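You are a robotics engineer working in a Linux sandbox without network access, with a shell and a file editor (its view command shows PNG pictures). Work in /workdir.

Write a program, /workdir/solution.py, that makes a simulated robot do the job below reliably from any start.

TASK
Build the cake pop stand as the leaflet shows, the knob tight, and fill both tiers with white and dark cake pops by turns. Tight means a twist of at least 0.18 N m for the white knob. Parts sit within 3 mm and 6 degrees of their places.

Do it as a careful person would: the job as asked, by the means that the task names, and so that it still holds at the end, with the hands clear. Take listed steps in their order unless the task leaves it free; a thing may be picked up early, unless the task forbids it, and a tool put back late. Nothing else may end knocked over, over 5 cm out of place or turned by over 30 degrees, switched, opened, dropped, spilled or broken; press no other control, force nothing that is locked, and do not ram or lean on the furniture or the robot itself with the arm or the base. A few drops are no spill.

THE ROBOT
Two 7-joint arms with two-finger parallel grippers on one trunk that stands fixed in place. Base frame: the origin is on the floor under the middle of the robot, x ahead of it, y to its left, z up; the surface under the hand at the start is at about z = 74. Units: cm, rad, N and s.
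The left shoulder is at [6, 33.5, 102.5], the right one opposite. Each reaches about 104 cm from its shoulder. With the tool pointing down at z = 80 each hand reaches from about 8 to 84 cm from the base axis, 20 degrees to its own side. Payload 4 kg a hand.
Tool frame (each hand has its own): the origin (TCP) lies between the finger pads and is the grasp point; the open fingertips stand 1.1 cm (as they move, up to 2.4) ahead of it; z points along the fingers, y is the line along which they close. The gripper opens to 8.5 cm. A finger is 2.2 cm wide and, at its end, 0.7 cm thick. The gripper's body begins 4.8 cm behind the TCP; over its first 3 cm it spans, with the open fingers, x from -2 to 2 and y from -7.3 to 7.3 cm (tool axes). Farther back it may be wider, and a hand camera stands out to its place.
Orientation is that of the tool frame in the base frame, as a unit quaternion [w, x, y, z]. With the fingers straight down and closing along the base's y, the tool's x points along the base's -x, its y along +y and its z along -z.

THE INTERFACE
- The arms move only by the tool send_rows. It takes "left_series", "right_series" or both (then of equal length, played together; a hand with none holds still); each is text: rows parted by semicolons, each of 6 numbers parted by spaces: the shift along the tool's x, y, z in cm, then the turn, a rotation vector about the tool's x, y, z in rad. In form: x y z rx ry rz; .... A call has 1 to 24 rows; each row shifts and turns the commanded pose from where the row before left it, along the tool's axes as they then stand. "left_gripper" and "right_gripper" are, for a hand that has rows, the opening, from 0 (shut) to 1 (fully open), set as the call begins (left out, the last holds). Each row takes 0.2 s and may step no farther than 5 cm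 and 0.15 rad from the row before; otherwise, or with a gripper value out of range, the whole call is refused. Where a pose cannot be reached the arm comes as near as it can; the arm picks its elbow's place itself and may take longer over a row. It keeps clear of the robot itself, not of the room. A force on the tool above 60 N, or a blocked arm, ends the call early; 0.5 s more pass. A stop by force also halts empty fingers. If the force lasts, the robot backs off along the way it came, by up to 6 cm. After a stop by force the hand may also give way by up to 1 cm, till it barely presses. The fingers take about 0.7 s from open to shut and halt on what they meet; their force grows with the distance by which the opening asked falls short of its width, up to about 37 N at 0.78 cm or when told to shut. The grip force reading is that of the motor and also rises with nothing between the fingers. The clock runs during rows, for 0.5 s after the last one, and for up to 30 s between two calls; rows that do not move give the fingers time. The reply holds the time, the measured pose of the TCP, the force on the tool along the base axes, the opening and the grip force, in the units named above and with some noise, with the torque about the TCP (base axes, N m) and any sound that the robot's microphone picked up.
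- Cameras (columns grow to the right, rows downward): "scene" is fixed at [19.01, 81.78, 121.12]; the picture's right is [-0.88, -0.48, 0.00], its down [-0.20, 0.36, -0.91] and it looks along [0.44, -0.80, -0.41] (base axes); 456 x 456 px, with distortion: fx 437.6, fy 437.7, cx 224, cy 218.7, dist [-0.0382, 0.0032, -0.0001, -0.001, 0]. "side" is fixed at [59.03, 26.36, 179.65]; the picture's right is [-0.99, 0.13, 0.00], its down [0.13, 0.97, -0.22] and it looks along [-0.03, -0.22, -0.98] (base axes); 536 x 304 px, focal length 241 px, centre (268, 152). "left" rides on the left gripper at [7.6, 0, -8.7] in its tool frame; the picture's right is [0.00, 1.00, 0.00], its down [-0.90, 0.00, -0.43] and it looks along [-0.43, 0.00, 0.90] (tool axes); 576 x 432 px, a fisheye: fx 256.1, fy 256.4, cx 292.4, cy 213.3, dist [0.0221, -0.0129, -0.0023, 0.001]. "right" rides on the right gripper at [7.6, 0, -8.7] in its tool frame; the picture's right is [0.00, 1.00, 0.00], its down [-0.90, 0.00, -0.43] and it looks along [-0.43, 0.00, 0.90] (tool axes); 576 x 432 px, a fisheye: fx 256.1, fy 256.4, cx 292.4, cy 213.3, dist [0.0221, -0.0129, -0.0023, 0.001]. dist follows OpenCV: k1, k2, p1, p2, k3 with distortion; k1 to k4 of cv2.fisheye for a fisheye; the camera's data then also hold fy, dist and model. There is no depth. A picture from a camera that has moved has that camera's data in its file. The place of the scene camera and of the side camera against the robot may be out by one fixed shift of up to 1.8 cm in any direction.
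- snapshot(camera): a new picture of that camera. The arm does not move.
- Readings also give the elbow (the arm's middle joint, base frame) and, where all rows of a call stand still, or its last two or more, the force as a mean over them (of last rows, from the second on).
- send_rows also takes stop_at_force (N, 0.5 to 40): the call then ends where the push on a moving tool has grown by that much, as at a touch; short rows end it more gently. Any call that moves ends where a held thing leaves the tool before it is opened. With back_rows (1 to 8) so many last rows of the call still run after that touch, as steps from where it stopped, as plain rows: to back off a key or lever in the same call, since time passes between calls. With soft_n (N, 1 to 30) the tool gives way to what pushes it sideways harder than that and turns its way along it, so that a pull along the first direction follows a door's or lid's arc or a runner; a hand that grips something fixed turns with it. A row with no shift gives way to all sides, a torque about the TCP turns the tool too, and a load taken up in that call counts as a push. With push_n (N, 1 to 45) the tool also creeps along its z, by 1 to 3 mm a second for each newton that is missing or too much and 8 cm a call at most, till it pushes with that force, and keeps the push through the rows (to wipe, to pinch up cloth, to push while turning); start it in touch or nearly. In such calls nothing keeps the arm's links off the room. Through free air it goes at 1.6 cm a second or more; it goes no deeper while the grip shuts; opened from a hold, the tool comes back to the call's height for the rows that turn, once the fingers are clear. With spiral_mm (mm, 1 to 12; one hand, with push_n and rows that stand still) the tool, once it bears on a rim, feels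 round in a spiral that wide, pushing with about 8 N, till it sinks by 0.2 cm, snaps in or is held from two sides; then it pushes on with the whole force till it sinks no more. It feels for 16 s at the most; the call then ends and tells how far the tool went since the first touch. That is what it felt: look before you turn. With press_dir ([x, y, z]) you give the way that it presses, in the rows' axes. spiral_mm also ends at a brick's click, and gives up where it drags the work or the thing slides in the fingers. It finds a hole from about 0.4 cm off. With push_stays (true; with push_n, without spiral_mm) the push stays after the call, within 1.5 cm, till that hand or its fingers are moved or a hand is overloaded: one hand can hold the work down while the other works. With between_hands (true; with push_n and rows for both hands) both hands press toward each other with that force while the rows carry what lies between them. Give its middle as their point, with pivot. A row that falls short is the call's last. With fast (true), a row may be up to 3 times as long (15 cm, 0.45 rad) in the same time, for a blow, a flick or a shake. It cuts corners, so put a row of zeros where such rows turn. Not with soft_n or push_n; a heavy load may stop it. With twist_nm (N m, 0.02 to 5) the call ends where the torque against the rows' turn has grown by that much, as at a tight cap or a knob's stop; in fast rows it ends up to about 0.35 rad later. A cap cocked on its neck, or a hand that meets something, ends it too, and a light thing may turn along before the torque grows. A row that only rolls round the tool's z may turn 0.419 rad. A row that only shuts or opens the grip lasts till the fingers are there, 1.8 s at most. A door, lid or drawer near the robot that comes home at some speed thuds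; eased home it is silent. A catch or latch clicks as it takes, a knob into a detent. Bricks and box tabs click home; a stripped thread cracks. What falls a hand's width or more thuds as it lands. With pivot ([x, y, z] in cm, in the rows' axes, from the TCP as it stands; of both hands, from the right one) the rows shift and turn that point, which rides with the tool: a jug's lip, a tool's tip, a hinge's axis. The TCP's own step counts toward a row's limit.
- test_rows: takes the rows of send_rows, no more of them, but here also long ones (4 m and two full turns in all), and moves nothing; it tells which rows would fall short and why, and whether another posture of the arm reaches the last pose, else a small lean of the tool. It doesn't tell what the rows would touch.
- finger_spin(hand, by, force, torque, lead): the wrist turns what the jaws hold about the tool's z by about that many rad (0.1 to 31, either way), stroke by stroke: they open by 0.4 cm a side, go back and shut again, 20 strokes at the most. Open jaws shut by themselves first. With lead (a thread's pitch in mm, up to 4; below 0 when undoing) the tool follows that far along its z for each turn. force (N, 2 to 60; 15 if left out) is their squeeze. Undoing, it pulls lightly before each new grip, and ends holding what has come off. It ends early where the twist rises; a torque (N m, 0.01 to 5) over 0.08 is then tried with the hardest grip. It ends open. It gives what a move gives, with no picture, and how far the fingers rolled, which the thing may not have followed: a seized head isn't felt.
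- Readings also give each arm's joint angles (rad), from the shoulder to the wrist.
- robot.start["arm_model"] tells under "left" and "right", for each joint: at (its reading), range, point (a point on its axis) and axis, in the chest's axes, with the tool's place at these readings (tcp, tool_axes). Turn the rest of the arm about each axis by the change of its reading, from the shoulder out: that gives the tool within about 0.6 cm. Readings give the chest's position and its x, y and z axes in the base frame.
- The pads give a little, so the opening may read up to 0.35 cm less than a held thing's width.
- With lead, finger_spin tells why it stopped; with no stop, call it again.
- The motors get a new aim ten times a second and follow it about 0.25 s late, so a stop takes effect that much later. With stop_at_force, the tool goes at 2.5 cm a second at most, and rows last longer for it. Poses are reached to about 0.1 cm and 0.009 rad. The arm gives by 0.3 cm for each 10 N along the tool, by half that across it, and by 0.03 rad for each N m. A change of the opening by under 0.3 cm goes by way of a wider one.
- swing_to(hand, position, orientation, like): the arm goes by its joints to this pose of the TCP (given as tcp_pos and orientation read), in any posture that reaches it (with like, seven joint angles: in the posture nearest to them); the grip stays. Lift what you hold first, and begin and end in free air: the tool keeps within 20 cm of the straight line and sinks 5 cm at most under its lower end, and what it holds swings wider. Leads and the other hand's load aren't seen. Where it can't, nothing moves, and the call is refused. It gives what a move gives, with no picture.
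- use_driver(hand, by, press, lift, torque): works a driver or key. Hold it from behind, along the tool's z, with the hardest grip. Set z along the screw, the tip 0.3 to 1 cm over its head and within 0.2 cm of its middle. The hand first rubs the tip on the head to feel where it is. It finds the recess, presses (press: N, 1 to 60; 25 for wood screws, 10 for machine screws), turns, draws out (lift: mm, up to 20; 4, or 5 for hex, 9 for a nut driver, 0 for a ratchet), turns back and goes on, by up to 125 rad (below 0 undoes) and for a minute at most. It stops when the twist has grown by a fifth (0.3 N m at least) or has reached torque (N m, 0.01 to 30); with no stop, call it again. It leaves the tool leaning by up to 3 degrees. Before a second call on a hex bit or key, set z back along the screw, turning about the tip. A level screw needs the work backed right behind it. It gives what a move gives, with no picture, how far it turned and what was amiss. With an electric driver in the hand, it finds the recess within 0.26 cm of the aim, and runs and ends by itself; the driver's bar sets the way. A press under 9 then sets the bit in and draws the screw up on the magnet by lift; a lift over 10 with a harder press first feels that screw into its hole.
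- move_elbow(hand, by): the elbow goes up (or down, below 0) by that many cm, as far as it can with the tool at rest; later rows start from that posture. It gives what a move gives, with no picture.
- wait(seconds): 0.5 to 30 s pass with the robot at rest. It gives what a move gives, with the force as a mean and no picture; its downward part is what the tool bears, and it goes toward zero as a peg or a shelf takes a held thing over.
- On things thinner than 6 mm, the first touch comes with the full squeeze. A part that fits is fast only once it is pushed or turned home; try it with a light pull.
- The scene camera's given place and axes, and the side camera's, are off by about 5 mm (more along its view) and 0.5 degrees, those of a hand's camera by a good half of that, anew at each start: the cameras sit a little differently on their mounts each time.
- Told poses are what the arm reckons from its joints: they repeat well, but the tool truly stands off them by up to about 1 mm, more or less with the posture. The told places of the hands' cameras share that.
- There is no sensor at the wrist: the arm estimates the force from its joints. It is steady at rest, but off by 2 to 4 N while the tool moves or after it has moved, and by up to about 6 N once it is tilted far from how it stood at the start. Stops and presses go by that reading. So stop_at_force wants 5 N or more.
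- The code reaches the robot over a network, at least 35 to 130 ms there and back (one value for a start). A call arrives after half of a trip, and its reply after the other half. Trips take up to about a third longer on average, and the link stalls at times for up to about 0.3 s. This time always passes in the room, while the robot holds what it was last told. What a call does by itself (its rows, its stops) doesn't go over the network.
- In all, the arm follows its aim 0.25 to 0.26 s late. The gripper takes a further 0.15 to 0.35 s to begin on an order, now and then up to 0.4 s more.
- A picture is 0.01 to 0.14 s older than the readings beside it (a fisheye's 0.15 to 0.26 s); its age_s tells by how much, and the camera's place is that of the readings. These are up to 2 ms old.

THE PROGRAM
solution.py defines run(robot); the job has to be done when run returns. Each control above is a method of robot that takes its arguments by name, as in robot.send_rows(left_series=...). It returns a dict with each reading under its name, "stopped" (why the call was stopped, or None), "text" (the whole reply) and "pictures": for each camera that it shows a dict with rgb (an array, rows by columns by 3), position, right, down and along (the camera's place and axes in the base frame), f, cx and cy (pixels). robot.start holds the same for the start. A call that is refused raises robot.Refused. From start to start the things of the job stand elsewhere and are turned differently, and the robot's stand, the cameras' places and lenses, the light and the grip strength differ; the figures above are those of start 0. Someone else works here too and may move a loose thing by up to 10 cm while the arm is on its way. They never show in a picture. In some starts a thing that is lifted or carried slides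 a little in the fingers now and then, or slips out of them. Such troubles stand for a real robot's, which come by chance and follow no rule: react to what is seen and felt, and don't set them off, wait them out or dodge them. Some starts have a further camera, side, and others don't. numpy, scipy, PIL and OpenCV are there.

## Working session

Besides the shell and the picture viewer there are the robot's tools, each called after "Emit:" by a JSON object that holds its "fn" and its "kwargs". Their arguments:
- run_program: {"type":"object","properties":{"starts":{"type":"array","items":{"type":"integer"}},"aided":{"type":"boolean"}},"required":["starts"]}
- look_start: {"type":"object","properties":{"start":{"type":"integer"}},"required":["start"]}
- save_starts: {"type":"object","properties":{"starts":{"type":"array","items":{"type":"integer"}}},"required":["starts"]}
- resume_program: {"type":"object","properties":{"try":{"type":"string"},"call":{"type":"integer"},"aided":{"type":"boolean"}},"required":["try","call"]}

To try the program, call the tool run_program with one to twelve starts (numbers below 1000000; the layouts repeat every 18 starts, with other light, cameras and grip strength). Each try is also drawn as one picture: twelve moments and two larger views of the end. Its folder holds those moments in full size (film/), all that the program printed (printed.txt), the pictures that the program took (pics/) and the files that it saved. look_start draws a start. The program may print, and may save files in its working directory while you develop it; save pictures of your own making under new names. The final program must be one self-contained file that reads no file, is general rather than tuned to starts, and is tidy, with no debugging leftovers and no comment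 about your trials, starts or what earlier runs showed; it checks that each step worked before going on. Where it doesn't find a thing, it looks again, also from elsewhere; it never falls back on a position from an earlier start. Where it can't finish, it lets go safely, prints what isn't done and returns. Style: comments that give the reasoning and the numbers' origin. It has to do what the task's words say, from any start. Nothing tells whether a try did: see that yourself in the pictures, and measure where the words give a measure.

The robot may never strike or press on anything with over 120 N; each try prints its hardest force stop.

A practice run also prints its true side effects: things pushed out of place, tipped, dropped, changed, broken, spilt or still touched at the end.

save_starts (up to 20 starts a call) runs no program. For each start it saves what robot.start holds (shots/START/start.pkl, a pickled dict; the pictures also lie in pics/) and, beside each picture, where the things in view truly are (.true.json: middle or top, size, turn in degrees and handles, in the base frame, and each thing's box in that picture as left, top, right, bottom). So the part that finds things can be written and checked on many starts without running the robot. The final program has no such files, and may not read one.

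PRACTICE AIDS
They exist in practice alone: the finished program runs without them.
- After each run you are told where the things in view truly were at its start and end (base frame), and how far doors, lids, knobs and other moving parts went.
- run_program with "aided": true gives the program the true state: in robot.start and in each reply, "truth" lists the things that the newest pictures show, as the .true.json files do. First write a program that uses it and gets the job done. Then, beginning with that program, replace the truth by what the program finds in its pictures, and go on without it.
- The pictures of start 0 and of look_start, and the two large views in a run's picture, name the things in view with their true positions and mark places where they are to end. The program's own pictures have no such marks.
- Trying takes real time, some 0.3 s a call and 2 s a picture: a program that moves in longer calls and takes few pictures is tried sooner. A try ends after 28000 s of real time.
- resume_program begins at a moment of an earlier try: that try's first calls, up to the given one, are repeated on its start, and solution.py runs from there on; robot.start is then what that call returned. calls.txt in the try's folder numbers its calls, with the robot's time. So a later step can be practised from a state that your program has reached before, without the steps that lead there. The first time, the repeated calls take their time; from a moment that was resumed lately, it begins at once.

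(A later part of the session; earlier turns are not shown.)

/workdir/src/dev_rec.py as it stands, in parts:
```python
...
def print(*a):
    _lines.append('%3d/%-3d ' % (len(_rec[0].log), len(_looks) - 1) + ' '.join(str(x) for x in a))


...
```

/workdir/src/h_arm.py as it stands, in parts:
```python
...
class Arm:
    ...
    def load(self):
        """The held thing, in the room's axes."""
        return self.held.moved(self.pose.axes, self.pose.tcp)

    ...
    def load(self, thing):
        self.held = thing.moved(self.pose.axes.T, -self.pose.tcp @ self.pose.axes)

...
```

```bash
cd /workdir; head -12 dev.py | cut -c1-200; sed -n 30,90p t_mock.py | cut -c1-220
```

```text
import sys,glob,warnings,time; sys.path.insert(0,'/workdir')
from data import *
for f in sorted(glob.glob('/workdir/src/[a-y]_*.py')): exec(compile(open(f).read(),f,'exec'))
np.set_printoptions(precision=2,suppress=True,linewidth=200)
def views_of(run,mounts=None,told=False):
    out=[]; T={}
    for sd,p,r,t in shots(run):
        v=View(p,sd,r[sd+'_tcp_pos'],r[sd+'_grip_width'],np.zeros(6) if mounts is None else mounts[sd]); v.rgb=p['rgb']; v.pic=p; v.truth=t
        if told: v.tcp=np.array(p['position'])-v.tool@CAMERA_PLACE; v.set_mount(np.zeros(6) if mounts is None else mounts[sd])
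        out.append(v)
        for x in t or []: T[(x['name'],tuple(np.round(np.array(x['centre'])/2)))]=x
    return out,list(T.values())
class V:
    def __init__(s,arm): s.position=arm.pose.to_room(CAMERA_PLACE[None])[0]
def load_world(n,W):
    sl,th=pickle.load(open('v/world%d.pkl'%n,'rb'))
    W.foot,W.block,W.tray,W.leaflet,W.cup=[None if v is None else c(*v) for c,v in zip((Foot,Block,Tray,Leaflet,Cup),sl)]; W.things=[Thing(*t) for t in th]
def survey(s):
    s.look_round()
    if not s.world.foot: load_world(s.n,s.world); s.prepare(s.world)
    s.surveyed=True
_reach,_feel=Job.reach,Arm.feel
def reach(s,m): s.robot.width={m.arm.side:m.width}; return _reach(s,m)
def sink(s,arm,floor,slack): arm.follow([arm.pose.shifted((floor-arm.load.end[2])*UP)],.4); return 0
Job.survey,Job.reach,Job.sink,Job.calibrate=survey,reach,sink,lambda *a:0
Arm.look=lambda s:V(s); Arm.feel=lambda s,p,f,pace=.4:pace==.15 or _feel(s,p,f,pace) or f==6
Job.wrench=lambda *a:.35
G.update(resight=lambda t,v,w:Thing(t.kind,t.origin,t.axis,t.spoke),sight_held=lambda a,v:a.load,sight_stick=lambda p,v,w:p,sight_slab=lambda s,v,w:s,sight_hole=lambda h,v:h.mouth,hide_thing=lambda *a:0)
def mock(n,prepare=lambda w:0,verbose=False):
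    out=[]; G['print']=lambda *a:out.append(' '.join(map(str,a)))
    r=Mock(); r.bad=set(); r.width={}; j=r.job=Job(r); j.n=n; j.prepare=prepare; t0=time.time()
    try: j.work(); j.finish()
    except Exception: out.append(traceback.format_exc())
    mv=[o for o in out if ' -> ' in o]
    print(n,'moves',len(mv),'t %.0f cpu %.0f'%(r.t,time.time()-t0),[o for o in out if o[0]!=' ' and ' -> ' not in o],sorted(r.bad)[::max(1,len(r.bad)//3)],flush=True)
    if verbose: print('\n'.join(o for o in out if o[0]!=' '))
if __name__=='__main__':
    for n in sys.argv[1:]:
        if n!='v': mock(int(n),verbose='v' in sys.argv)
```

```bash
cd /workdir; export OMP_NUM_THREADS=1; (timeout 560 python3 t_mock.py 0 1 2 3 4 5 6 7 8 > m1.txt 2>&1 &  timeout 560 python3 t_mock.py 9 10 11 12 13 14 15 16 17 > m2.txt 2>&1; wait); cut -c1-200 m1.txt m2.txt | tail -40
```

```text
0 moves 4 t 2359 cpu 28 ['Trouble: the knob is not on the rod.', 'Trouble: the knob is not on the rod.', 'Trouble: the knob is not on the rod.', 'Trouble: the knob is not on the rod.', 'Trouble: the k
1 moves 4 t 2345 cpu 26 ['Trouble: the knob is not on the rod.', 'Trouble: the knob is not on the rod.', 'Trouble: the knob is not on the rod.', 'Trouble: the knob is not on the rod.', 'Trouble: the k
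2 moves 5 t 2376 cpu 28 ['Trouble: the knob is not on the rod.', 'Trouble: the knob is not on the rod.', 'Trouble: the knob is not on the rod.', 'Trouble: the knob is not on the rod.', 'Trouble: the k
3 moves 4 t 2353 cpu 27 ['Trouble: the knob is not on the rod.', 'Trouble: the knob is not on the rod.', 'Trouble: the knob is not on the rod.', 'Trouble: the knob is not on the rod.', 'Trouble: the k
4 moves 4 t 2346 cpu 28 ['Trouble: the knob is not on the rod.', 'Trouble: the knob is not on the rod.', 'Trouble: the knob is not on the rod.', 'Trouble: the knob is not on the rod.', 'Trouble: the k
5 moves 4 t 2352 cpu 29 ['Trouble: the knob is not on the rod.', 'Trouble: the knob is not on the rod.', 'Trouble: the knob is not on the rod.', 'Trouble: the knob is not on the rod.', 'Trouble: the k
6 moves 4 t 2369 cpu 26 ['Trouble: the knob is not on the rod.', 'Trouble: the knob is not on the rod.', 'Trouble: the knob is not on the rod.', 'Trouble: the knob is not on the rod.', 'Trouble: the k
7 moves 5 t 2383 cpu 27 ['Trouble: the knob is not on the rod.', 'Trouble: the knob is not on the rod.', 'Trouble: the knob is not on the rod.', 'Trouble: the knob is not on the rod.', 'Trouble: the k
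8 moves 4 t 2348 cpu 26 ['Trouble: the knob is not on the rod.', 'Trouble: the knob is not on the rod.', 'Trouble: the knob is not on the rod.', 'Trouble: the knob is not on the rod.', 'Trouble: the k
9 moves 5 t 2380 cpu 33 ['Trouble: the knob is not on the rod.', 'Trouble: the knob is not on the rod.', 'Trouble: the knob is not on the rod.', 'Trouble: the knob is not on the rod.', 'Trouble: the k
10 moves 4 t 2345 cpu 25 ['Trouble: the knob is not on the rod.', 'Trouble: the knob is not on the rod.', 'Trouble: the knob is not on the rod.', 'Trouble: the knob is not on the rod.', 'Trouble: the 
11 moves 4 t 2353 cpu 27 ['Trouble: the knob is not on the rod.', 'Trouble: the knob is not on the rod.', 'Trouble: the knob is not on the rod.', 'Trouble: the knob is not on the rod.', 'Trouble: the 
12 moves 4 t 2349 cpu 27 ['Trouble: the knob is not on the rod.', 'Trouble: the knob is not on the rod.', 'Trouble: the knob is not on the rod.', 'Trouble: the knob is not on the rod.', 'Trouble: the 
13 moves 4 t 2340 cpu 27 ['Trouble: the knob is not on the rod.', 'Trouble: the knob is not on the rod.', 'Trouble: the knob is not on the rod.', 'Trouble: the knob is not on the rod.', 'Trouble: the 
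14 moves 4 t 2342 cpu 29 ['Trouble: the knob is not on the rod.', 'Trouble: the knob is not on the rod.', 'Trouble: the knob is not on the rod.', 'Trouble: the knob is not on the rod.', 'Trouble: the 
15 moves 5 t 2399 cpu 28 ['Trouble: the knob is not on the rod.', 'Trouble: the knob is not on the rod.', 'Trouble: the knob is not on the rod.', 'Trouble: the knob is not on the rod.', 'Trouble: the 
16 moves 4 t 2348 cpu 27 ['Trouble: the knob is not on the rod.', 'Trouble: the knob is not on the rod.', 'Trouble: the knob is not on the rod.', 'Trouble: the knob is not on the rod.', 'Trouble: the 
17 moves 4 t 2340 cpu 27 ['Trouble: the knob is not on the rod.', 'Trouble: the knob is not on the rod.', 'Trouble: the knob is not on the rod.', 'Trouble: the knob is not on the rod.', 'Trouble: the 
```

```bash
cd /workdir; export OMP_NUM_THREADS=1; cat runs/0{18,19,20,21}_*/dev.txt | grep -o "knob height.*" | awk '{print $3}' | sort -n | tr '\n' ' '; echo
sed -i 's/^Job.wrench=lambda \*a:.35/Job.wrench=lambda *a:.35\n_f2=Arm.feel; Arm.feel=lambda s,p,f,pace=.4:_f2(s,p.shifted(.7*UP) if (f,pace)==(6,.12) else p,f,pace)/' t_mock.py
(timeout 560 python3 t_mock.py 0 1 2 3 4 5 6 7 8 > m1.txt 2>&1 &  timeout 560 python3 t_mock.py 9 10 11 12 13 14 15 16 17 > m2.txt 2>&1; wait); cut -c1-200 m1.txt m2.txt | tail -40
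```

```text
-0.61 -0.11 -0.10 -0.07 -0.06 -0.06 -0.05 -0.05 -0.03 -0.03 -0.03 -0.02 -0.02 -0.02 -0.01 -0.01 -0.01 -0.01 0.00 0.00 0.01 0.04 0.06 0.07 0.11 
0 moves 14 t 804 cpu 21 ['The knob bears a twist of about 0.35 N m.', 'The stand is built and filled.'] []
1 moves 16 t 879 cpu 32 ['The knob bears a twist of about 0.35 N m.', 'The stand is built and filled.'] []
2 moves 16 t 892 cpu 28 ['The knob bears a twist of about 0.35 N m.', 'The stand is built and filled.'] []
3 moves 15 t 796 cpu 37 ['The knob bears a twist of about 0.35 N m.', 'The stand is built and filled.'] []
4 moves 15 t 825 cpu 23 ['The knob bears a twist of about 0.35 N m.', 'The stand is built and filled.'] []
5 moves 15 t 834 cpu 37 ['The knob bears a twist of about 0.35 N m.', 'The stand is built and filled.'] []
6 moves 15 t 823 cpu 31 ['The knob bears a twist of about 0.35 N m.', 'The stand is built and filled.'] []
7 moves 16 t 855 cpu 27 ['The knob bears a twist of about 0.35 N m.', 'The stand is built and filled.'] []
8 moves 15 t 840 cpu 26 ['The knob bears a twist of about 0.35 N m.', 'The stand is built and filled.'] []
9 moves 16 t 880 cpu 43 ['The knob bears a twist of about 0.35 N m.', 'The stand is built and filled.'] []
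10 moves 15 t 818 cpu 24 ['The knob bears a twist of about 0.35 N m.', 'The stand is built and filled.'] []
11 moves 15 t 860 cpu 26 ['The knob bears a twist of about 0.35 N m.', 'The stand is built and filled.'] []
12 moves 15 t 809 cpu 22 ['The knob bears a twist of about 0.35 N m.', 'The stand is built and filled.'] []
13 moves 16 t 867 cpu 30 ['The knob bears a twist of about 0.35 N m.', 'The stand is built and filled.'] []
14 moves 15 t 816 cpu 24 ['The knob bears a twist of about 0.35 N m.', 'The stand is built and filled.'] []
15 moves 15 t 839 cpu 27 ['The knob bears a twist of about 0.35 N m.', 'The stand is built and filled.'] []
16 moves 18 t 956 cpu 56 ['The knob bears a twist of about 0.35 N m.', 'The stand is built and filled.'] []
17 moves 15 t 811 cpu 27 ['The knob bears a twist of about 0.35 N m.', 'The stand is built and filled.'] []
```

```bash
cd /workdir; python3 final.py; python3 lint.py; rm -rf bak/src_023; cp -r src bak/src_023; cp solution.py bak/solution_023.py; md5sum solution.py
```

```text
2718 lines; long: []
unused def run
unused arg outline view
unused def __getitem__
unused def __len__
36cf00933d0a5c00f5d113ba415b64f6  solution.py
```

Emit:
{"fn": "run_program", "kwargs": {"starts": [112,113,114,115,116,117,118,119,120,121,122,123]}}

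```text
start 112: the program ran to its end; ended at 1321 s after 624 calls; force stops 0; side effects: none; picture: runs/023_start112/film.png
truly, at the start (base frame, cm): round stand foot middle [65.0, 15.8, 80.7], turned -99.0 degrees; white column middle [67.1, 34.2, 76.4], turned 118.0 degrees; upper tier middle [70.0, 44.8, 76.6], turned -25.0 degrees; brass collar middle [59.1, 37.4, 75.0], turned -92.0 degrees; white cake pop middle [46.2, 0.5, 75.0], turned -81.0 degrees; dark cake pop middle [53.7, -25.4, 75.0], turned -81.0 degrees; white cake pop middle [55.8, -7.4, 75.0], turned -176.0 degrees; dark cake pop middle [67.4, 1.0, 80.0], turned -90.0 degrees; white cake pop middle [67.4, -5.9, 80.0], turned -90.0 degrees; dark cake pop middle [67.3, -20.0, 80.0], turned -90.0 degrees; white cake pop middle [67.4, -13.1, 80.0], turned -90.0 degrees; dark cake pop middle [74.3, -9.4, 80.0], turned -90.0 degrees; white cake pop middle [74.4, -16.5, 80.0], turned -90.0 degrees; dark cake pop middle [74.3, -2.4, 80.0], turned -90.0 degrees; white knob middle [75.9, 32.8, 75.9], turned 158.0 degrees; drying block middle [67.4, -9.5, 75.8], turned -90.0 degrees
truly, at the end (base frame, cm): round stand foot middle [65.2, 15.4, 80.7], turned -102.0 degrees; white column middle [65.2, 15.4, 78.8], turned 106.0 degrees; upper tier middle [65.2, 15.5, 83.0], turned -11.0 degrees; brass collar middle [65.2, 15.4, 85.8], turned -90.0 degrees; white cake pop middle [63.7, 8.1, 80.3], turned 134.0 degrees; dark cake pop middle [58.0, 13.2, 80.3], turned 125.0 degrees; white cake pop middle [59.7, 20.6, 80.3], turned 7.0 degrees; dark cake pop middle [68.6, 17.7, 86.7], turned -30.0 degrees; white cake pop middle [67.5, 12.1, 86.7], turned -120.0 degrees;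 dark cake pop middle [62.3, 13.5, 86.7], turned 0.0 degrees; white cake pop middle [63.3, 18.4, 86.7], turned -165.0 degrees; dark cake pop middle [71.1, 10.5, 80.3], turned -90.0 degrees; white cake pop middle [72.6, 17.6, 80.3], turned -121.0 degrees; dark cake pop middle [66.6, 22.7, 80.3], turned 150.0 degrees; white knob middle [65.2, 15.4, 87.9], turned 101.0 degrees; churn bridge middle [58.1, -76.5, 79.3], turned -90.0 degrees
Trouble: the brass collar is not where it was.
The knob bears a twist of about 0.25 N m.
Trouble: the white cake pop is not where it was.
Trouble: the white cake pop is not where it was.
The stand is built and filled.

start 113: the program ran to its end; ended at 1382 s after 632 calls; force stops 0; side effects: none; picture: runs/023_start113/film.png
truly, at the start (base frame, cm): round stand foot middle [57.5, 5.0, 80.7], turned -95.0 degrees; white column middle [49.7, 23.8, 76.0], turned -104.0 degrees; upper tier middle [65.3, 36.0, 76.6], turned 171.0 degrees; brass collar middle [49.7, 34.9, 74.6], turned -158.0 degrees; white cake pop middle [53.1, -12.0, 77.7], turned 151.0 degrees; dark cake pop middle [55.3, -26.4, 80.0], turned -90.0 degrees; white cake pop middle [49.1, -19.2, 75.0], turned 162.0 degrees; dark cake pop middle [62.4, -9.1, 80.0], turned -90.0 degrees; white cake pop middle [62.4, -15.9, 80.0], turned -90.0 degrees; dark cake pop middle [62.3, -30.0, 80.0], turned -90.0 degrees; white cake pop middle [62.4, -23.1, 80.0], turned -90.0 degrees; dark cake pop middle [69.3, -19.4, 80.0], turned -90.0 degrees; white cake pop middle [82.3, -19.4, 75.0], turned 60.0 degrees; dark cake pop middle [71.1, -14.6, 77.9], turned -97.0 degrees; white knob middle [68.4, 23.0, 75.9], turned -90.0 degrees; drying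 block middle [62.4, -19.5, 75.8], turned -90.0 degrees
truly, at the end (base frame, cm): round stand foot middle [59.4, 4.6, 80.7], turned -112.0 degrees; white column middle [59.5, 4.6, 78.8], turned -69.0 degrees; upper tier middle [59.4, 4.6, 83.0], turned -115.0 degrees; brass collar middle [59.4, 4.5, 85.8], turned 88.0 degrees; white cake pop middle [66.9, 5.9, 80.3], turned -84.0 degrees; dark cake pop middle [62.3, 11.5, 80.3], turned -120.0 degrees; white cake pop middle [56.7, -2.4, 80.3], turned 131.0 degrees; dark cake pop middle [63.2, 6.0, 86.7], turned -15.0 degrees; white cake pop middle [60.7, 1.1, 86.7], turned -105.0 degrees; dark cake pop middle [63.9, -1.4, 80.3], turned 165.0 degrees; white cake pop middle [58.0, 8.4, 86.7], turned 89.0 degrees; dark cake pop middle [51.8, 3.9, 80.3], turned -180.0 degrees; white cake pop middle [54.7, 10.7, 80.3], turned 66.0 degrees; dark cake pop middle [55.8, 3.3, 86.7], turned 79.0 degrees; white knob middle [59.4, 4.6, 87.9], turned -153.0 degrees; stand parts tray middle [62.4, 30.0, 74.5], turned -90.0 degrees
Trouble: the knob is no longer between the fingers.
The knob bears a twist of about 0.29 N m.
The stand is built and filled.

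start 114: the program ran to its end; ended at 1264 s after 552 calls; force stops 0; side effects: none; picture: runs/023_start114/film.png
truly, at the start (base frame, cm): round stand foot middle [62.2, 0.4, 80.7], turned -94.0 degrees; white column middle [54.3, 24.1, 76.0], turned 88.0 degrees; upper tier middle [67.9, 30.0, 76.6], turned -88.0 degrees; brass collar middle [63.2, 21.6, 75.0], turned -44.0 degrees; white cake pop middle [58.2, -16.7, 79.5], turned 110.0 degrees; dark cake pop middle [57.1, -34.0, 75.0], turned 0.0 degrees; white cake pop middle [47.4, -27.0, 75.0], turned 168.0 degrees; dark cake pop middle [67.4, -14.0, 80.0], turned -90.0 degrees; white cake pop middle [67.5, -20.9, 80.0], turned -90.0 degrees; dark cake pop middle [67.3, -35.0, 80.0], turned -90.0 degrees; white cake pop middle [67.4, -28.1, 80.0], turned -90.0 degrees; dark cake pop middle [80.0, -25.3, 75.0], turned -175.0 degrees; white cake pop middle [85.4, -36.4, 75.0], turned 116.0 degrees; dark cake pop middle [74.3, -17.4, 80.0], turned -90.0 degrees; white knob middle [73.6, 21.7, 75.9], turned 149.0 degrees; drying block middle [67.4, -24.5, 75.8], turned -90.0 degrees
truly, at the end (base frame, cm): round stand foot middle [62.5, 0.2, 80.7], turned -95.0 degrees; white column middle [62.5, 0.2, 78.8], turned 144.0 degrees; upper tier middle [62.5, 0.1, 83.0], turned -5.0 degrees; brass collar middle [62.5, 0.1, 85.8], turned -124.0 degrees; white cake pop middle [65.0, -3.0, 86.7], turned 96.0 degrees; dark cake pop middle [63.1, 7.6, 80.3], turned 20.0 degrees; white cake pop middle [60.2, 2.8, 86.7], turned 6.0 degrees; dark cake pop middle [59.8, -2.0, 86.7], turned -120.0 degrees; white cake pop middle [69.8, 3.3, 80.3], turned -136.0 degrees; dark cake pop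 middle [65.6, 2.8, 86.7], turned -150.0 degrees; white cake pop middle [61.6, -7.3, 80.3], turned 90.0 degrees; dark cake pop middle [55.8, -3.0, 80.3], turned 83.0 degrees; white cake pop middle [56.5, 4.6, 80.3], turned 88.0 degrees; dark cake pop middle [68.7, -4.3, 80.3], turned -60.0 degrees; white knob middle [62.5, 0.2, 87.9], turned 50.0 degrees
Trouble: the white column is not where it was.
The knob bears a twist of about 0.22 N m.
The stand is built and filled.

start 115: the program ran to its end; ended at 1205 s after 560 calls; force stops 0; side effects: none; picture: runs/023_start115/film.png
truly, at the start (base frame, cm): round stand foot middle [63.4, 21.1, 80.7], turned -98.0 degrees; white column middle [51.8, 44.7, 76.0], turned -169.0 degrees; upper tier middle [67.4, 49.2, 76.6], turned -90.0 degrees; brass collar middle [55.0, 38.6, 74.6], turned -22.0 degrees; white cake pop middle [60.5, 2.6, 80.0], turned -90.0 degrees; dark cake pop middle [45.8, -9.0, 75.0], turned 15.0 degrees; white cake pop middle [53.1, 0.9, 75.0], turned -20.0 degrees; dark cake pop middle [67.4, 6.0, 80.0], turned -90.0 degrees; white cake pop middle [67.4, -0.9, 80.0], turned -90.0 degrees; dark cake pop middle [67.3, -15.1, 80.0], turned -90.0 degrees; white cake pop middle [67.4, -8.1, 80.0], turned -90.0 degrees; dark cake pop middle [80.8, 0.2, 75.0], turned -40.0 degrees; white cake pop middle [74.4, -11.4, 80.0], turned -90.0 degrees; dark cake pop middle [74.3, 2.5, 80.0], turned -90.0 degrees; white knob middle [75.5, 44.2, 75.9], turned 57.0 degrees; drying block middle [67.4, -4.5, 75.8], turned -90.0 degrees
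truly, at the end (base frame, cm): round stand foot middle [63.6, 21.3, 80.7], turned -98.0 degrees; white column middle [63.6, 21.4, 78.8], turned -54.0 degrees; upper tier middle [63.6, 21.4, 83.0], turned -96.0 degrees; brass collar middle [63.7, 21.3, 85.8], turned 25.0 degrees; white cake pop middle [65.8, 18.7, 86.7], turned -120.0 degrees; dark cake pop middle [64.8, 28.7, 80.3], turned 8.0 degrees; white cake pop middle [62.7, 14.0, 80.3], turned 160.0 degrees; dark cake pop middle [66.8, 23.9, 86.7], turned 15.0 degrees; white cake pop middle [61.5, 24.2, 86.7], turned -84.0 degrees; dark cake pop middle [69.6, 16.8, 80.3], turned 1.0 degrees; white cake pop middle [70.8, 24.3, 80.3], turned -120.0 degrees; dark cake pop middle [56.8, 18.5, 80.3], turned 0.0 degrees; white cake pop middle [57.8, 25.9, 80.3], turned -40.0 degrees; dark cake pop middle [60.7, 19.3, 86.7], turned -75.0 degrees; white knob middle [63.6, 21.3, 87.9], turned -15.0 degrees; churn bridge middle [58.1, -71.5, 79.3], turned -90.0 degrees
The knob bears a twist of about 0.22 N m.
Trouble: the white cake pop has left the left hand.
The stand is built and filled.

start 116: the program ran to its end; ended at 1440 s after 656 calls; force stops 0; side effects: none; picture: runs/023_start116/film.png
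truly, at the start (base frame, cm): round stand foot middle [62.4, 21.6, 80.7], turned -92.0 degrees; white column middle [73.8, 45.1, 76.4], turned -86.0 degrees; upper tier middle [63.7, 51.0, 76.6], turned 9.0 degrees; brass collar middle [67.9, 41.9, 75.0], turned 156.0 degrees; white cake pop middle [50.9, 2.4, 75.0], turned -177.0 degrees; dark cake pop middle [60.3, -11.4, 80.0], turned -90.0 degrees; white cake pop middle [60.3, -4.5, 80.0], turned -90.0 degrees; dark cake pop middle [67.4, 6.0, 80.0], turned -90.0 degrees; white cake pop middle [67.4, -0.9, 80.0], turned -90.0 degrees; dark cake pop middle [67.3, -15.0, 80.0], turned -90.0 degrees; white cake pop middle [67.4, -8.1, 80.0], turned -90.0 degrees; dark cake pop middle [74.3, -4.4, 80.0], turned -90.0 degrees; white cake pop middle [84.5, -6.4, 75.0], turned 169.0 degrees; dark cake pop middle [74.3, 2.6, 80.0], turned -90.0 degrees; white knob middle [74.2, 36.8, 75.9], turned 44.0 degrees; stand parts tray middle [67.4, 45.0, 74.5], turned -90.0 degrees
truly, at the end (base frame, cm): round stand foot middle [62.6, 21.8, 80.7], turned -91.0 degrees; white column middle [62.6, 21.8, 78.8], turned -131.0 degrees; upper tier middle [62.7, 21.8, 83.0], turned 179.0 degrees; brass collar middle [62.6, 21.8, 85.8], turned -168.0 degrees; white cake pop middle [62.7, 14.2, 80.3], turned 139.0 degrees; dark cake pop middle [60.0, 19.1, 86.7], turned -165.0 degrees; white cake pop middle [65.6, 19.0, 86.7], turned -59.0 degrees; dark cake pop middle [65.6, 24.7, 86.7], turned 16.0 degrees; white cake pop middle [60.4, 24.4, 86.7], turned -75.0 degrees; dark cake pop middle [62.9, 29.2, 80.3], turned -105.0 degrees; white cake pop middle [69.7, 25.5, 80.3], turned -119.0 degrees; dark cake pop middle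 [56.0, 18.4, 80.3], turned -28.0 degrees; white cake pop middle [56.2, 25.5, 80.3], turned 76.0 degrees; dark cake pop middle [69.5, 17.7, 80.3], turned -15.0 degrees; white knob middle [62.6, 21.8, 87.9], turned -90.0 degrees; churn bridge middle [58.1, -71.5, 79.3], turned -90.0 degrees
Trouble: the brass collar is not where it was.
The knob bears a twist of about 0.26 N m.
Trouble: the stick does not go into the hole in the foot.
Trouble: the dark cake pop is not where it was.
The stand is built and filled.

start 117: the program ran to its end; ended at 1211 s after 564 calls; force stops 0; side effects: none; picture: runs/023_start117/film.png
truly, at the start (base frame, cm): round stand foot middle [62.4, 16.1, 80.7], turned -98.0 degrees; white column middle [45.6, 28.4, 76.0], turned 103.0 degrees; upper tier middle [67.4, 44.2, 76.6], turned -90.0 degrees; brass collar middle [75.4, 39.9, 75.0], turned -168.0 degrees; white cake pop middle [66.2, 8.1, 77.3], turned -162.0 degrees; dark cake pop middle [54.7, -17.9, 75.0], turned 35.0 degrees; white cake pop middle [53.1, -7.6, 75.0], turned 117.0 degrees; dark cake pop middle [67.4, 0.9, 80.0], turned -90.0 degrees; white cake pop middle [67.4, -6.0, 80.0], turned -90.0 degrees; dark cake pop middle [67.4, -20.1, 80.0], turned -90.0 degrees; white cake pop middle [67.4, -13.1, 80.0], turned -90.0 degrees; dark cake pop middle [74.3, -9.4, 80.0], turned -90.0 degrees; white cake pop middle [81.3, -16.4, 75.0], turned 12.0 degrees; dark cake pop middle [74.4, -2.5, 80.0], turned -90.0 degrees; white knob middle [73.4, 33.0, 75.9], turned -90.0 degrees; drying block middle [67.4, -9.5, 75.8], turned -90.0 degrees
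truly, at the end (base frame, cm): round stand foot middle [62.4, 16.1, 80.7], turned -98.0 degrees; white column middle [62.3, 16.1, 78.8], turned 126.0 degrees; upper tier middle [62.4, 16.1, 83.0], turned -97.0 degrees; brass collar middle [62.5, 16.1, 85.8], turned 109.0 degrees; white cake pop middle [60.2, 18.9, 86.7], turned -124.0 degrees; dark cake pop middle [59.7, 13.8, 86.7], turned -18.0 degrees; white cake pop middle [56.4, 20.6, 80.3], turned 40.0 degrees; dark cake pop middle [65.4, 18.5, 86.7], turned -30.0 degrees; white cake pop middle [64.7, 12.8, 86.7], turned -120.0 degrees; dark cake pop middle [55.5, 13.4, 80.3], turned -15.0 degrees; white cake pop middle [69.5, 19.1, 80.3], turned -135.0 degrees; dark cake pop middle [68.7, 11.6, 80.3], turned -75.0 degrees; white cake pop middle [61.4, 8.8, 80.3], turned 175.0 degrees; dark cake pop middle [63.4, 23.4, 80.3], turned 150.0 degrees; white knob middle [62.4, 16.1, 87.9], turned 180.0 degrees; churn bridge middle [58.1, -76.5, 79.3], turned -90.0 degrees
The knob bears a twist of about 0.16 N m.
The stand is built and filled.

start 118: the program ran to its end; ended at 1217 s after 558 calls; force stops 0; side effects: none; picture: runs/023_start118/film.png
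truly, at the start (base frame, cm): round stand foot middle [60.5, 19.7, 80.7], turned -90.0 degrees; white column middle [53.0, 46.6, 76.4], turned 49.0 degrees; upper tier middle [61.7, 48.9, 76.6], turned -177.0 degrees; brass collar middle [75.2, 49.0, 74.6], turned -103.0 degrees; white cake pop middle [47.2, -1.6, 75.0], turned -142.0 degrees; dark cake pop middle [41.6, -11.6, 75.0], turned 6.0 degrees; white cake pop middle [55.3, -4.6, 80.0], turned -90.0 degrees; dark cake pop middle [62.4, 6.0, 80.0], turned -90.0 degrees; white cake pop middle [62.4, -0.9, 80.0], turned -90.0 degrees; dark cake pop middle [62.3, -15.1, 80.0], turned -90.0 degrees; white cake pop middle [62.4, -8.1, 80.0], turned -90.0 degrees; dark cake pop middle [69.3, -4.4, 80.0], turned -90.0 degrees; white cake pop middle [69.4, -11.5, 80.0], turned -90.0 degrees; dark cake pop middle [72.4, 5.9, 75.0], turned 28.0 degrees; white knob middle [64.9, 38.5, 75.9], turned -90.0 degrees; stand parts tray middle [58.8, 45.5, 74.5], turned -90.0 degrees
truly, at the end (base frame, cm): round stand foot middle [60.6, 19.6, 80.7], turned -91.0 degrees; white column middle [60.6, 19.6, 78.8], turned 168.0 degrees; upper tier middle [60.6, 19.6, 83.0], turned 178.0 degrees; brass collar middle [60.6, 19.7, 85.8], turned -79.0 degrees; white cake pop middle [60.4, 12.1, 80.3], turned -173.0 degrees; dark cake pop middle [60.7, 27.2, 80.3], turned 9.0 degrees; white cake pop middle [63.2, 16.6, 86.7], turned -136.0 degrees; dark cake pop middle [63.1, 22.2, 86.7], turned 44.0 degrees; white cake pop middle [58.0, 22.4, 86.7], turned -60.0 degrees; dark cake pop middle [57.8, 17.0, 86.7], turned -165.0 degrees; white cake pop middle [67.4, 23.1, 80.3], turned -90.0 degrees; dark cake pop middle [67.4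, 15.9, 80.3], turned -15.0 degrees; white cake pop middle [54.2, 23.4, 80.3], turned -135.0 degrees; dark cake pop middle [54.1, 16.1, 80.3], turned 2.0 degrees; white knob middle [60.6, 19.6, 87.9], turned -158.0 degrees; stand parts tray middle [58.8, 45.5, 74.5], turned -90.0 degrees
The knob bears a twist of about 0.22 N m.
The stand is built and filled.

start 119: the program ran to its end; ended at 1151 s after 512 calls; force stops 0; side effects: none; picture: runs/023_start119/film.png
truly, at the start (base frame, cm): round stand foot middle [62.6, 11.2, 80.7], turned -95.0 degrees; white column middle [61.0, 29.0, 76.4], turned -80.0 degrees; upper tier middle [66.3, 39.9, 76.6], turned 78.0 degrees; brass collar middle [66.9, 30.1, 75.0], turned -80.0 degrees; white cake pop middle [45.1, -4.9, 75.0], turned 21.0 degrees; dark cake pop middle [58.3, -21.2, 77.8], turned -63.0 degrees; white cake pop middle [60.3, -14.6, 80.0], turned -90.0 degrees; dark cake pop middle [67.4, -4.0, 80.0], turned -90.0 degrees; white cake pop middle [67.4, -10.9, 80.0], turned -90.0 degrees; dark cake pop middle [67.3, -25.1, 80.0], turned -90.0 degrees; white cake pop middle [67.4, -18.1, 80.0], turned -90.0 degrees; dark cake pop middle [74.3, -14.4, 80.0], turned -90.0 degrees; white cake pop middle [84.0, -19.0, 75.0], turned 179.0 degrees; dark cake pop middle [74.3, -7.4, 80.0], turned -90.0 degrees; white knob middle [72.8, 31.2, 75.9], turned -80.0 degrees; drying block middle [67.4, -14.5, 75.8], turned -90.0 degrees
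truly, at the end (base frame, cm): round stand foot middle [62.7, 11.1, 80.7], turned -96.0 degrees; white column middle [62.7, 11.1, 78.8], turned -101.0 degrees; upper tier middle [62.7, 11.1, 83.0], turned 172.0 degrees; brass collar middle [62.7, 11.0, 85.8], turned -178.0 degrees; white cake pop middle [64.8, 8.2, 86.7], turned -170.0 degrees; dark cake pop middle [55.9, 7.8, 80.3], turned -134.0 degrees; white cake pop middle [60.6, 14.0, 86.7], turned -75.0 degrees; dark cake pop middle [66.0, 13.5, 86.7], turned -30.0 degrees; white cake pop middle [69.7, 14.0, 80.3], turned -136.0 degrees; dark cake pop middle [63.5, 18.5, 80.3], turned -105.0 degrees; white cake pop middle [61.9, 3.7, 80.3], turned 74.0 degrees; dark cake pop middle [59.4, 8.9, 86.7], turned -61.0 degrees; white cake pop middle [56.7, 15.4, 80.3], turned 116.0 degrees; dark cake pop middle [68.8, 6.8, 80.3], turned -75.0 degrees; white knob middle [62.7, 11.1, 87.9], turned -167.0 degrees; stand parts tray middle [65.7, 37.0, 74.5], turned -80.0 degrees
The knob bears a twist of about 0.26 N m.
The stand is built and filled.

start 120: the program ran to its end; ended at 1435 s after 688 calls; force stops 0; side effects: none; picture: runs/023_start120/film.png
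truly, at the start (base frame, cm): round stand foot middle [59.5, 16.5, 80.7], turned -87.0 degrees; white column middle [69.8, 36.6, 76.4], turned -84.0 degrees; upper tier middle [58.8, 46.1, 76.6], turned -163.0 degrees; brass collar middle [68.5, 43.6, 75.0], turned -2.0 degrees; white cake pop middle [51.1, -3.2, 75.0], turned 5.0 degrees; dark cake pop middle [55.3, -16.4, 80.0], turned -90.0 degrees; white cake pop middle [55.3, -9.5, 80.0], turned -90.0 degrees; dark cake pop middle [62.4, 1.0, 80.0], turned -90.0 degrees; white cake pop middle [62.4, -5.9, 80.0], turned -90.0 degrees; dark cake pop middle [62.3, -20.0, 80.0], turned -90.0 degrees; white cake pop middle [62.4, -13.1, 80.0], turned -90.0 degrees; dark cake pop middle [81.3, -11.6, 75.0], turned -108.0 degrees; white cake pop middle [77.7, -22.4, 75.0], turned 180.0 degrees; dark cake pop middle [69.3, -2.4, 80.0], turned -90.0 degrees; white knob middle [75.0, 40.4, 75.5], turned 9.0 degrees; drying block middle [62.4, -9.5, 75.8], turned -90.0 degrees
truly, at the end (base frame, cm): round stand foot middle [59.5, 16.3, 80.7], turned -88.0 degrees; white column middle [59.5, 16.3, 78.8], turned 98.0 degrees; upper tier middle [59.5, 16.3, 83.0], turned -177.0 degrees; brass collar middle [59.4, 16.2, 85.8], turned -88.0 degrees; white cake pop middle [52.6, 19.9, 80.3], turned 98.0 degrees; dark cake pop middle [56.9, 13.7, 86.7], turned -1.0 degrees; white cake pop middle [62.7, 13.7, 86.7], turned -30.0 degrees; dark cake pop middle [62.1, 19.1, 86.7], turned 45.0 degrees; white cake pop middle [56.9, 18.6, 86.7], turned -120.0 degrees; dark cake pop middle [53.1, 12.0, 80.3], turned 46.0 degrees; white cake pop middle [66.2, 20.6, 80.3], turned -120.0 degrees; dark cake pop middle [59.2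, 23.7, 80.3], turned -12.0 degrees; white cake pop middle [59.9, 8.4, 80.3], turned 168.0 degrees; dark cake pop middle [66.3, 13.0, 80.3], turned -75.0 degrees; white knob middle [59.5, 16.3, 87.9], turned -22.0 degrees; stand parts tray middle [62.4, 40.1, 74.5], turned -90.0 degrees
The knob bears a twist of about 0.16 N m.
Trouble: the stick does not go into the hole in the foot.
Trouble: the white cake pop is not where it was.
The stand is built and filled.

start 121: the program ran to its end; ended at 1228 s after 584 calls; force stops 0; side effects: none; picture: runs/023_start121/film.png
truly, at the start (base frame, cm): round stand foot middle [62.0, 21.1, 80.7], turned -90.0 degrees; white column middle [44.9, 35.9, 76.0], turned 64.0 degrees; upper tier middle [66.2, 52.3, 76.6], turned -149.0 degrees; brass collar middle [63.4, 40.4, 75.0], turned 88.0 degrees; white cake pop middle [60.5, 2.6, 80.0], turned -90.0 degrees; dark cake pop middle [58.5, -9.5, 77.9], turned -61.0 degrees; white cake pop middle [60.3, -4.5, 80.0], turned -90.0 degrees; dark cake pop middle [67.4, 6.0, 80.0], turned -90.0 degrees; white cake pop middle [67.4, -0.9, 80.0], turned -90.0 degrees; dark cake pop middle [67.3, -15.0, 80.0], turned -90.0 degrees; white cake pop middle [67.4, -8.1, 80.0], turned -90.0 degrees; dark cake pop middle [83.1, -6.3, 75.0], turned 95.0 degrees; white cake pop middle [83.2, -17.4, 75.0], turned 101.0 degrees; dark cake pop middle [74.3, 2.6, 80.0], turned -90.0 degrees; white knob middle [74.6, 40.6, 75.9], turned -164.0 degrees; drying block middle [67.4, -4.5, 75.8], turned -90.0 degrees
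truly, at the end (base frame, cm): round stand foot middle [61.9, 21.5, 80.7], turned -89.0 degrees; white column middle [61.9, 21.5, 78.8], turned 154.0 degrees; upper tier middle [61.9, 21.4, 83.0], turned -179.0 degrees; brass collar middle [61.9, 21.5, 85.8], turned 59.0 degrees; white cake pop middle [64.8, 18.6, 86.7], turned -75.0 degrees; dark cake pop middle [61.6, 29.0, 80.3], turned 169.0 degrees; white cake pop middle [59.4, 23.9, 86.7], turned -45.0 degrees; dark cake pop middle [64.7, 24.3, 86.7], turned 15.0 degrees; white cake pop middle [62.0, 14.1, 80.3], turned 75.0 degrees; dark cake pop middle [68.8, 17.9, 80.3], turned 16.0 degrees; white cake pop middle [68.7, 25.4, 80.3], turned -120.0 degrees; dark cake pop middle [55.5, 17.5, 80.3], turned 144.0 degrees; white cake pop middle [55.3, 25.0, 80.3], turned 38.0 degrees; dark cake pop middle [59.4, 19.0, 86.7], turned 30.0 degrees; white knob middle [61.9, 21.5, 87.9], turned 132.0 degrees; churn bridge middle [58.1, -71.5, 79.3], turned -90.0 degrees
The knob bears a twist of about 0.14 N m.
The stand is built and filled.

start 122: the program ran to its end; ended at 1193 s after 503 calls; force stops 0; side effects: none; picture: runs/023_start122/film.png
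truly, at the start (base frame, cm): round stand foot middle [54.5, 5.8, 80.7], turned -90.0 degrees; white column middle [54.4, 25.3, 76.4], turned 81.0 degrees; upper tier middle [65.7, 36.2, 76.6], turned -14.0 degrees; brass collar middle [62.4, 25.1, 75.0], turned -84.0 degrees; white cake pop middle [47.2, -11.2, 75.0], turned -157.0 degrees; dark cake pop middle [43.3, -31.9, 75.0], turned -118.0 degrees; white cake pop middle [46.3, -19.5, 75.0], turned 7.0 degrees; dark cake pop middle [62.4, -9.0, 80.0], turned -90.0 degrees; white cake pop middle [62.4, -15.9, 80.0], turned -90.0 degrees; dark cake pop middle [62.4, -30.1, 80.0], turned -90.0 degrees; white cake pop middle [62.4, -23.1, 80.0], turned -90.0 degrees; dark cake pop middle [69.3, -19.4, 80.0], turned -90.0 degrees; white cake pop middle [69.4, -26.5, 80.0], turned -90.0 degrees; dark cake pop middle [73.1, -14.8, 75.0], turned 171.0 degrees; white knob middle [68.3, 25.7, 75.9], turned -84.0 degrees; drying block middle [62.4, -19.5, 75.8], turned -90.0 degrees
truly, at the end (base frame, cm): round stand foot middle [54.7, 5.7, 80.7], turned -91.0 degrees; white column middle [54.6, 5.7, 78.8], turned 113.0 degrees; upper tier middle [54.7, 5.7, 83.0], turned -92.0 degrees; brass collar middle [54.7, 5.8, 85.8], turned -41.0 degrees; white cake pop middle [54.7, -1.7, 80.3], turned -175.0 degrees; dark cake pop middle [54.9, 13.2, 80.3], turned -25.0 degrees; white cake pop middle [48.2, 9.5, 80.3], turned 53.0 degrees; dark cake pop middle [51.9, 3.1, 86.7], turned 165.0 degrees; white cake pop middle [57.6, 3.1, 86.7], turned 134.0 degrees; dark cake pop middle [57.4, 8.6, 86.7], turned 30.0 degrees; white cake pop middle [52.2, 8.7, 86.7], turned 45.0 degrees; dark cake pop middle [61.2, 2.0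, 80.3], turned -75.0 degrees; white cake pop middle [61.4, 9.2, 80.3], turned -151.0 degrees; dark cake pop middle [48.2, 2.0, 80.3], turned 143.0 degrees; white knob middle [54.7, 5.7, 87.9], turned -177.0 degrees; stand parts tray middle [61.7, 32.1, 74.5], turned -84.0 degrees
The knob bears a twist of about 0.25 N m.
The stand is built and filled.

start 123: the program ran to its end; ended at 1639 s after 807 calls; force stops 0; side effects: none; picture: runs/023_start123/film.png
truly, at the start (base frame, cm): round stand foot middle [54.9, 1.2, 80.7], turned -92.0 degrees; white column middle [48.4, 28.5, 76.0], turned -68.0 degrees; upper tier middle [60.0, 30.1, 76.6], turned -88.0 degrees; brass collar middle [40.4, 16.8, 74.6], turned 107.0 degrees; white cake pop middle [55.5, -17.4, 80.0], turned -90.0 degrees; dark cake pop middle [52.1, -36.2, 75.0], turned 11.0 degrees; white cake pop middle [46.7, -23.2, 75.0], turned 111.0 degrees; dark cake pop middle [62.4, -14.0, 80.0], turned -90.0 degrees; white cake pop middle [62.4, -20.9, 80.0], turned -90.0 degrees; dark cake pop middle [62.3, -35.1, 80.0], turned -90.0 degrees; white cake pop middle [62.4, -28.1, 80.0], turned -90.0 degrees; dark cake pop middle [69.3, -24.4, 80.0], turned -90.0 degrees; white cake pop middle [69.4, -31.4, 80.0], turned -90.0 degrees; dark cake pop middle [72.3, -14.2, 75.0], turned 17.0 degrees; white knob middle [67.8, 18.3, 75.9], turned -99.0 degrees; stand parts tray middle [60.2, 25.9, 74.5], turned -88.0 degrees
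truly, at the end (base frame, cm): round stand foot middle [53.9, 1.1, 80.7], turned -102.0 degrees; white column middle [53.8, 1.1, 78.8], turned 144.0 degrees; upper tier middle [53.8, 1.1, 83.0], turned -103.0 degrees; brass collar middle [53.9, 1.2, 85.8], turned -26.0 degrees; white cake pop middle [56.1, -2.1, 86.7], turned -120.0 degrees; dark cake pop middle [46.8, -1.3, 80.3], turned 53.0 degrees; white cake pop middle [48.3, 6.6, 80.3], turned 54.0 degrees; dark cake pop middle [57.4, 3.2, 86.7], turned -150.0 degrees; white cake pop middle [52.1, 4.4, 86.7], turned 89.0 degrees; dark cake pop middle [50.8, -0.7, 86.7], turned 15.0 degrees; white cake pop middle [52.4, -6.4, 80.3], turned 151.0 degrees; dark cake pop middle [59.8, -4.1, 80.3], turned -45.0 degrees; white cake pop middle [61.0, 3.6, 80.3], turned -45.0 degrees; dark cake pop middle [55.8, 8.6, 80.3], turned 173.0 degrees; white knob middle [53.9, 1.1, 87.9], turned 166.0 degrees; stand parts tray middle [60.2, 25.9, 74.5], turned -88.0 degrees
The knob bears a twist of about 0.17 N m.
Trouble: the foot is not where it was.
Trouble: the white cake pop does not show in the fingers.
Trouble: the white cake pop did not stay where it was put.
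Trouble: the white cake pop is not where it was.
Trouble: the white cake pop did not stay where it was put.
The stand is built and filled.
```

```bash
cd /workdir; cat t_knob.py | cut -c1-260; ls runs/023_start121; head -5 runs/023_start121/calls.txt | cut -c1-200; cat runs/023_start121/printed.txt
```

```text
"""True knob angle from engagement, after each call of the tightening."""
import pickle,sys,numpy as np
for run in sys.argv[1:]:
    L=pickle.load(open(f'runs/{run}/log.pkl','rb')); cur={}; y0=None; out=[]; last=None; grip=0
    for i,(n,k,r) in enumerate(L):
        if not isinstance(r,dict): continue
        if y0 is None and 'pivot' in k and 'knob' in cur: y0=cur['knob']-cur['foot']; i0=i
        for t in r.get('truth') or []:
            for key in('knob','foot'):
                if key in t['name']: cur[key]=t['yaw']
        if y0 is not None:
            h=k.get('hand') or ('left' if 'left_series' in k else 'right')
            if r.get(h+'_grip_width',0)>2 and k.get(h+'_gripper')==0: grip=max(grip,r[h+'_grasp_force'])
            a=(y0-(cur['knob']-cur['foot'])+180)%360-180
            if n=='finger_spin' and r['stopped']: out.append('S')
            if 'S' in out and a!=last: out.append('%d:%d'%(i,2160+a)); last=a
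    print(run[-2:],'grip %.0f'%grip,' '.join(out[:24]))
calls.txt
film
film.png
pics
printed.txt
solution.py
1 7.5 s swing_to
2 13.8 s swing_to
3 14.8 s send_rows
4 16.8 s send_rows
5 16.8 s snapshot
The knob bears a twist of about 0.14 N m.
The stand is built and filled.
```

```bash
cd /workdir; export OMP_NUM_THREADS=1; cat t_wr.py | cut -c1-260; python3 t_knob.py runs/020_* runs/021_* 2>&1 | cut -c1-260 | head -60
```

```text
import pickle,sys,numpy as np
np.set_printoptions(precision=2,suppress=True,linewidth=200)
from scipy.spatial.transform import Rotation
for run in sys.argv[1:]:
    L=pickle.load(open(f'runs/{run}/log.pkl','rb')); on=False; G=[];W=[]; sp=[]
    for i,(n,k,r) in enumerate(L):
        if not isinstance(r,dict): continue
        h=k.get('hand') or ('left' if 'left_series' in k else 'right')
        if n=='finger_spin': on=True; sp=[l for l in r['text'].split('\n') if not l.startswith(('left','right','t:','chest'))]; 
        if n=='snapshot' and on: break
        if on and k.get(h+'_series','').startswith('0.00000 0.00000 0.00000 0.00000 0.00000 0.30000') and r[h+'_grip_width']<3.3: G.append(r[h+'_grasp_force']); W.append(r[h+'_grip_width'])
    print(run,np.array(G[:8]),np.array(W[:8]),sp)
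Traceback (most recent call last):
  File "/workdir/t_knob.py", line 4, in <module>
    L=pickle.load(open(f'runs/{run}/log.pkl','rb')); cur={}; y0=None; out=[]; last=None; grip=0
                  ~~~~^^^^^^^^^^^^^^^^^^^^^^^^^^^^
FileNotFoundError: [Errno 2] No such file or directory: 'runs/runs/020_start88/log.pkl'
```

```bash
cd /workdir; export OMP_NUM_THREADS=1; python3 t_knob.py $(cd runs; ls -d 020_* 021_*) 2>&1 | cut -c1-200 | head -30; for d in runs/020_* runs/021_*; do echo -n "${d: -3} "; grep -h "twists" $d/dev.txt | cut -c9-130; done; python3 - <<'EOF'
import pickle
L=pickle.load(open('/workdir/runs/021_start105/log.pkl','rb'))
for n,k,r in L[200:320]:
    if isinstance(r,dict) and r.get('truth'):
        for t in r['truth']:
            if 'knob' in t['name']: last=t
print(last)
EOF
```

```text
88 grip 0 
89 grip 0 
90 grip 0 
91 grip 0 
92 grip 0 
93 grip 0 
94 grip 0 
95 grip 0 
96 grip 0 
97 grip 0 
98 grip 0 
99 grip 0 
00 grip 0 
01 grip 0 
02 grip 38 S 246:2175 281:2177 282:2178 283:2179 288:2180 295:2181 302:2182 310:2183 478:2182
03 grip 28 S 203:2170 238:2174 239:2175 241:2176 248:2177 259:2178
04 grip 25 
05 grip 42 S 364:2175 399:2183 400:2184 408:2185 414:2186 415:2185 416:2186 419:2185 420:2186 426:2187 436:2188
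06 grip 43 S 186:2174 221:2180 222:2181 223:2182 228:2183 234:2182 235:2183 236:2182 237:2183 238:2182 S 289:2181 324:2182 325:2183 331:2184 345:2185 355:2186 369:2187 383:2188 395:2189
07 grip 0 
08 grip 0 
09 grip 39 S 294:2174 329:2176 330:2180 332:2181 340:2182 351:2183 358:2184 639:2183
10 grip 0 
11 grip 43 S 283:2174 318:2179 319:2183 326:2184 334:2185 335:2184 339:2185 341:2186 342:2185 348:2186 349:2185 350:2186 352:2185 354:2186 359:2187 360:2186 361:2187 362:2186 364:2187 373:2188 375:218
t88 t89 t90 t91 t92 t93 t94 t95 t96 t97 t98 t99 100 101 102    twists [0.25 0.39 0.32 0.32]
103    twists [0.26 0.27 0.23 0.26]
104    twists [0.13 0.13 0.2  0.19 0.22 0.23 0.21 0.19 0.19 0.2  0.27 0.17]
105    twists [0.18 0.24 0.09 0.33 0.25 0.33]
106    twists [0.3  0.14 0.18 0.21 0.17 0.19 0.18 0.22 0.23 0.24 0.26 0.31]
107 108    twists [0.31 0.19 0.21 0.24 0.26 0.31]
109    twists [0.18 0.27 0.27 0.28]
110    twists [0.25 0.28 0.21 0.27]
111    twists [0.18 0.09 0.12 0.12 0.22 0.11 0.19 0.06 0.13 0.19 0.26 0.12]
{'name': 'white knob', 'centre': [30.8, 9.9, 75.5], 'size': [2.9, 2.9, 3.0], 'yaw': -66.0, 'tilt': 0, 'foot_top_z': [74.0, 77.0]}
```

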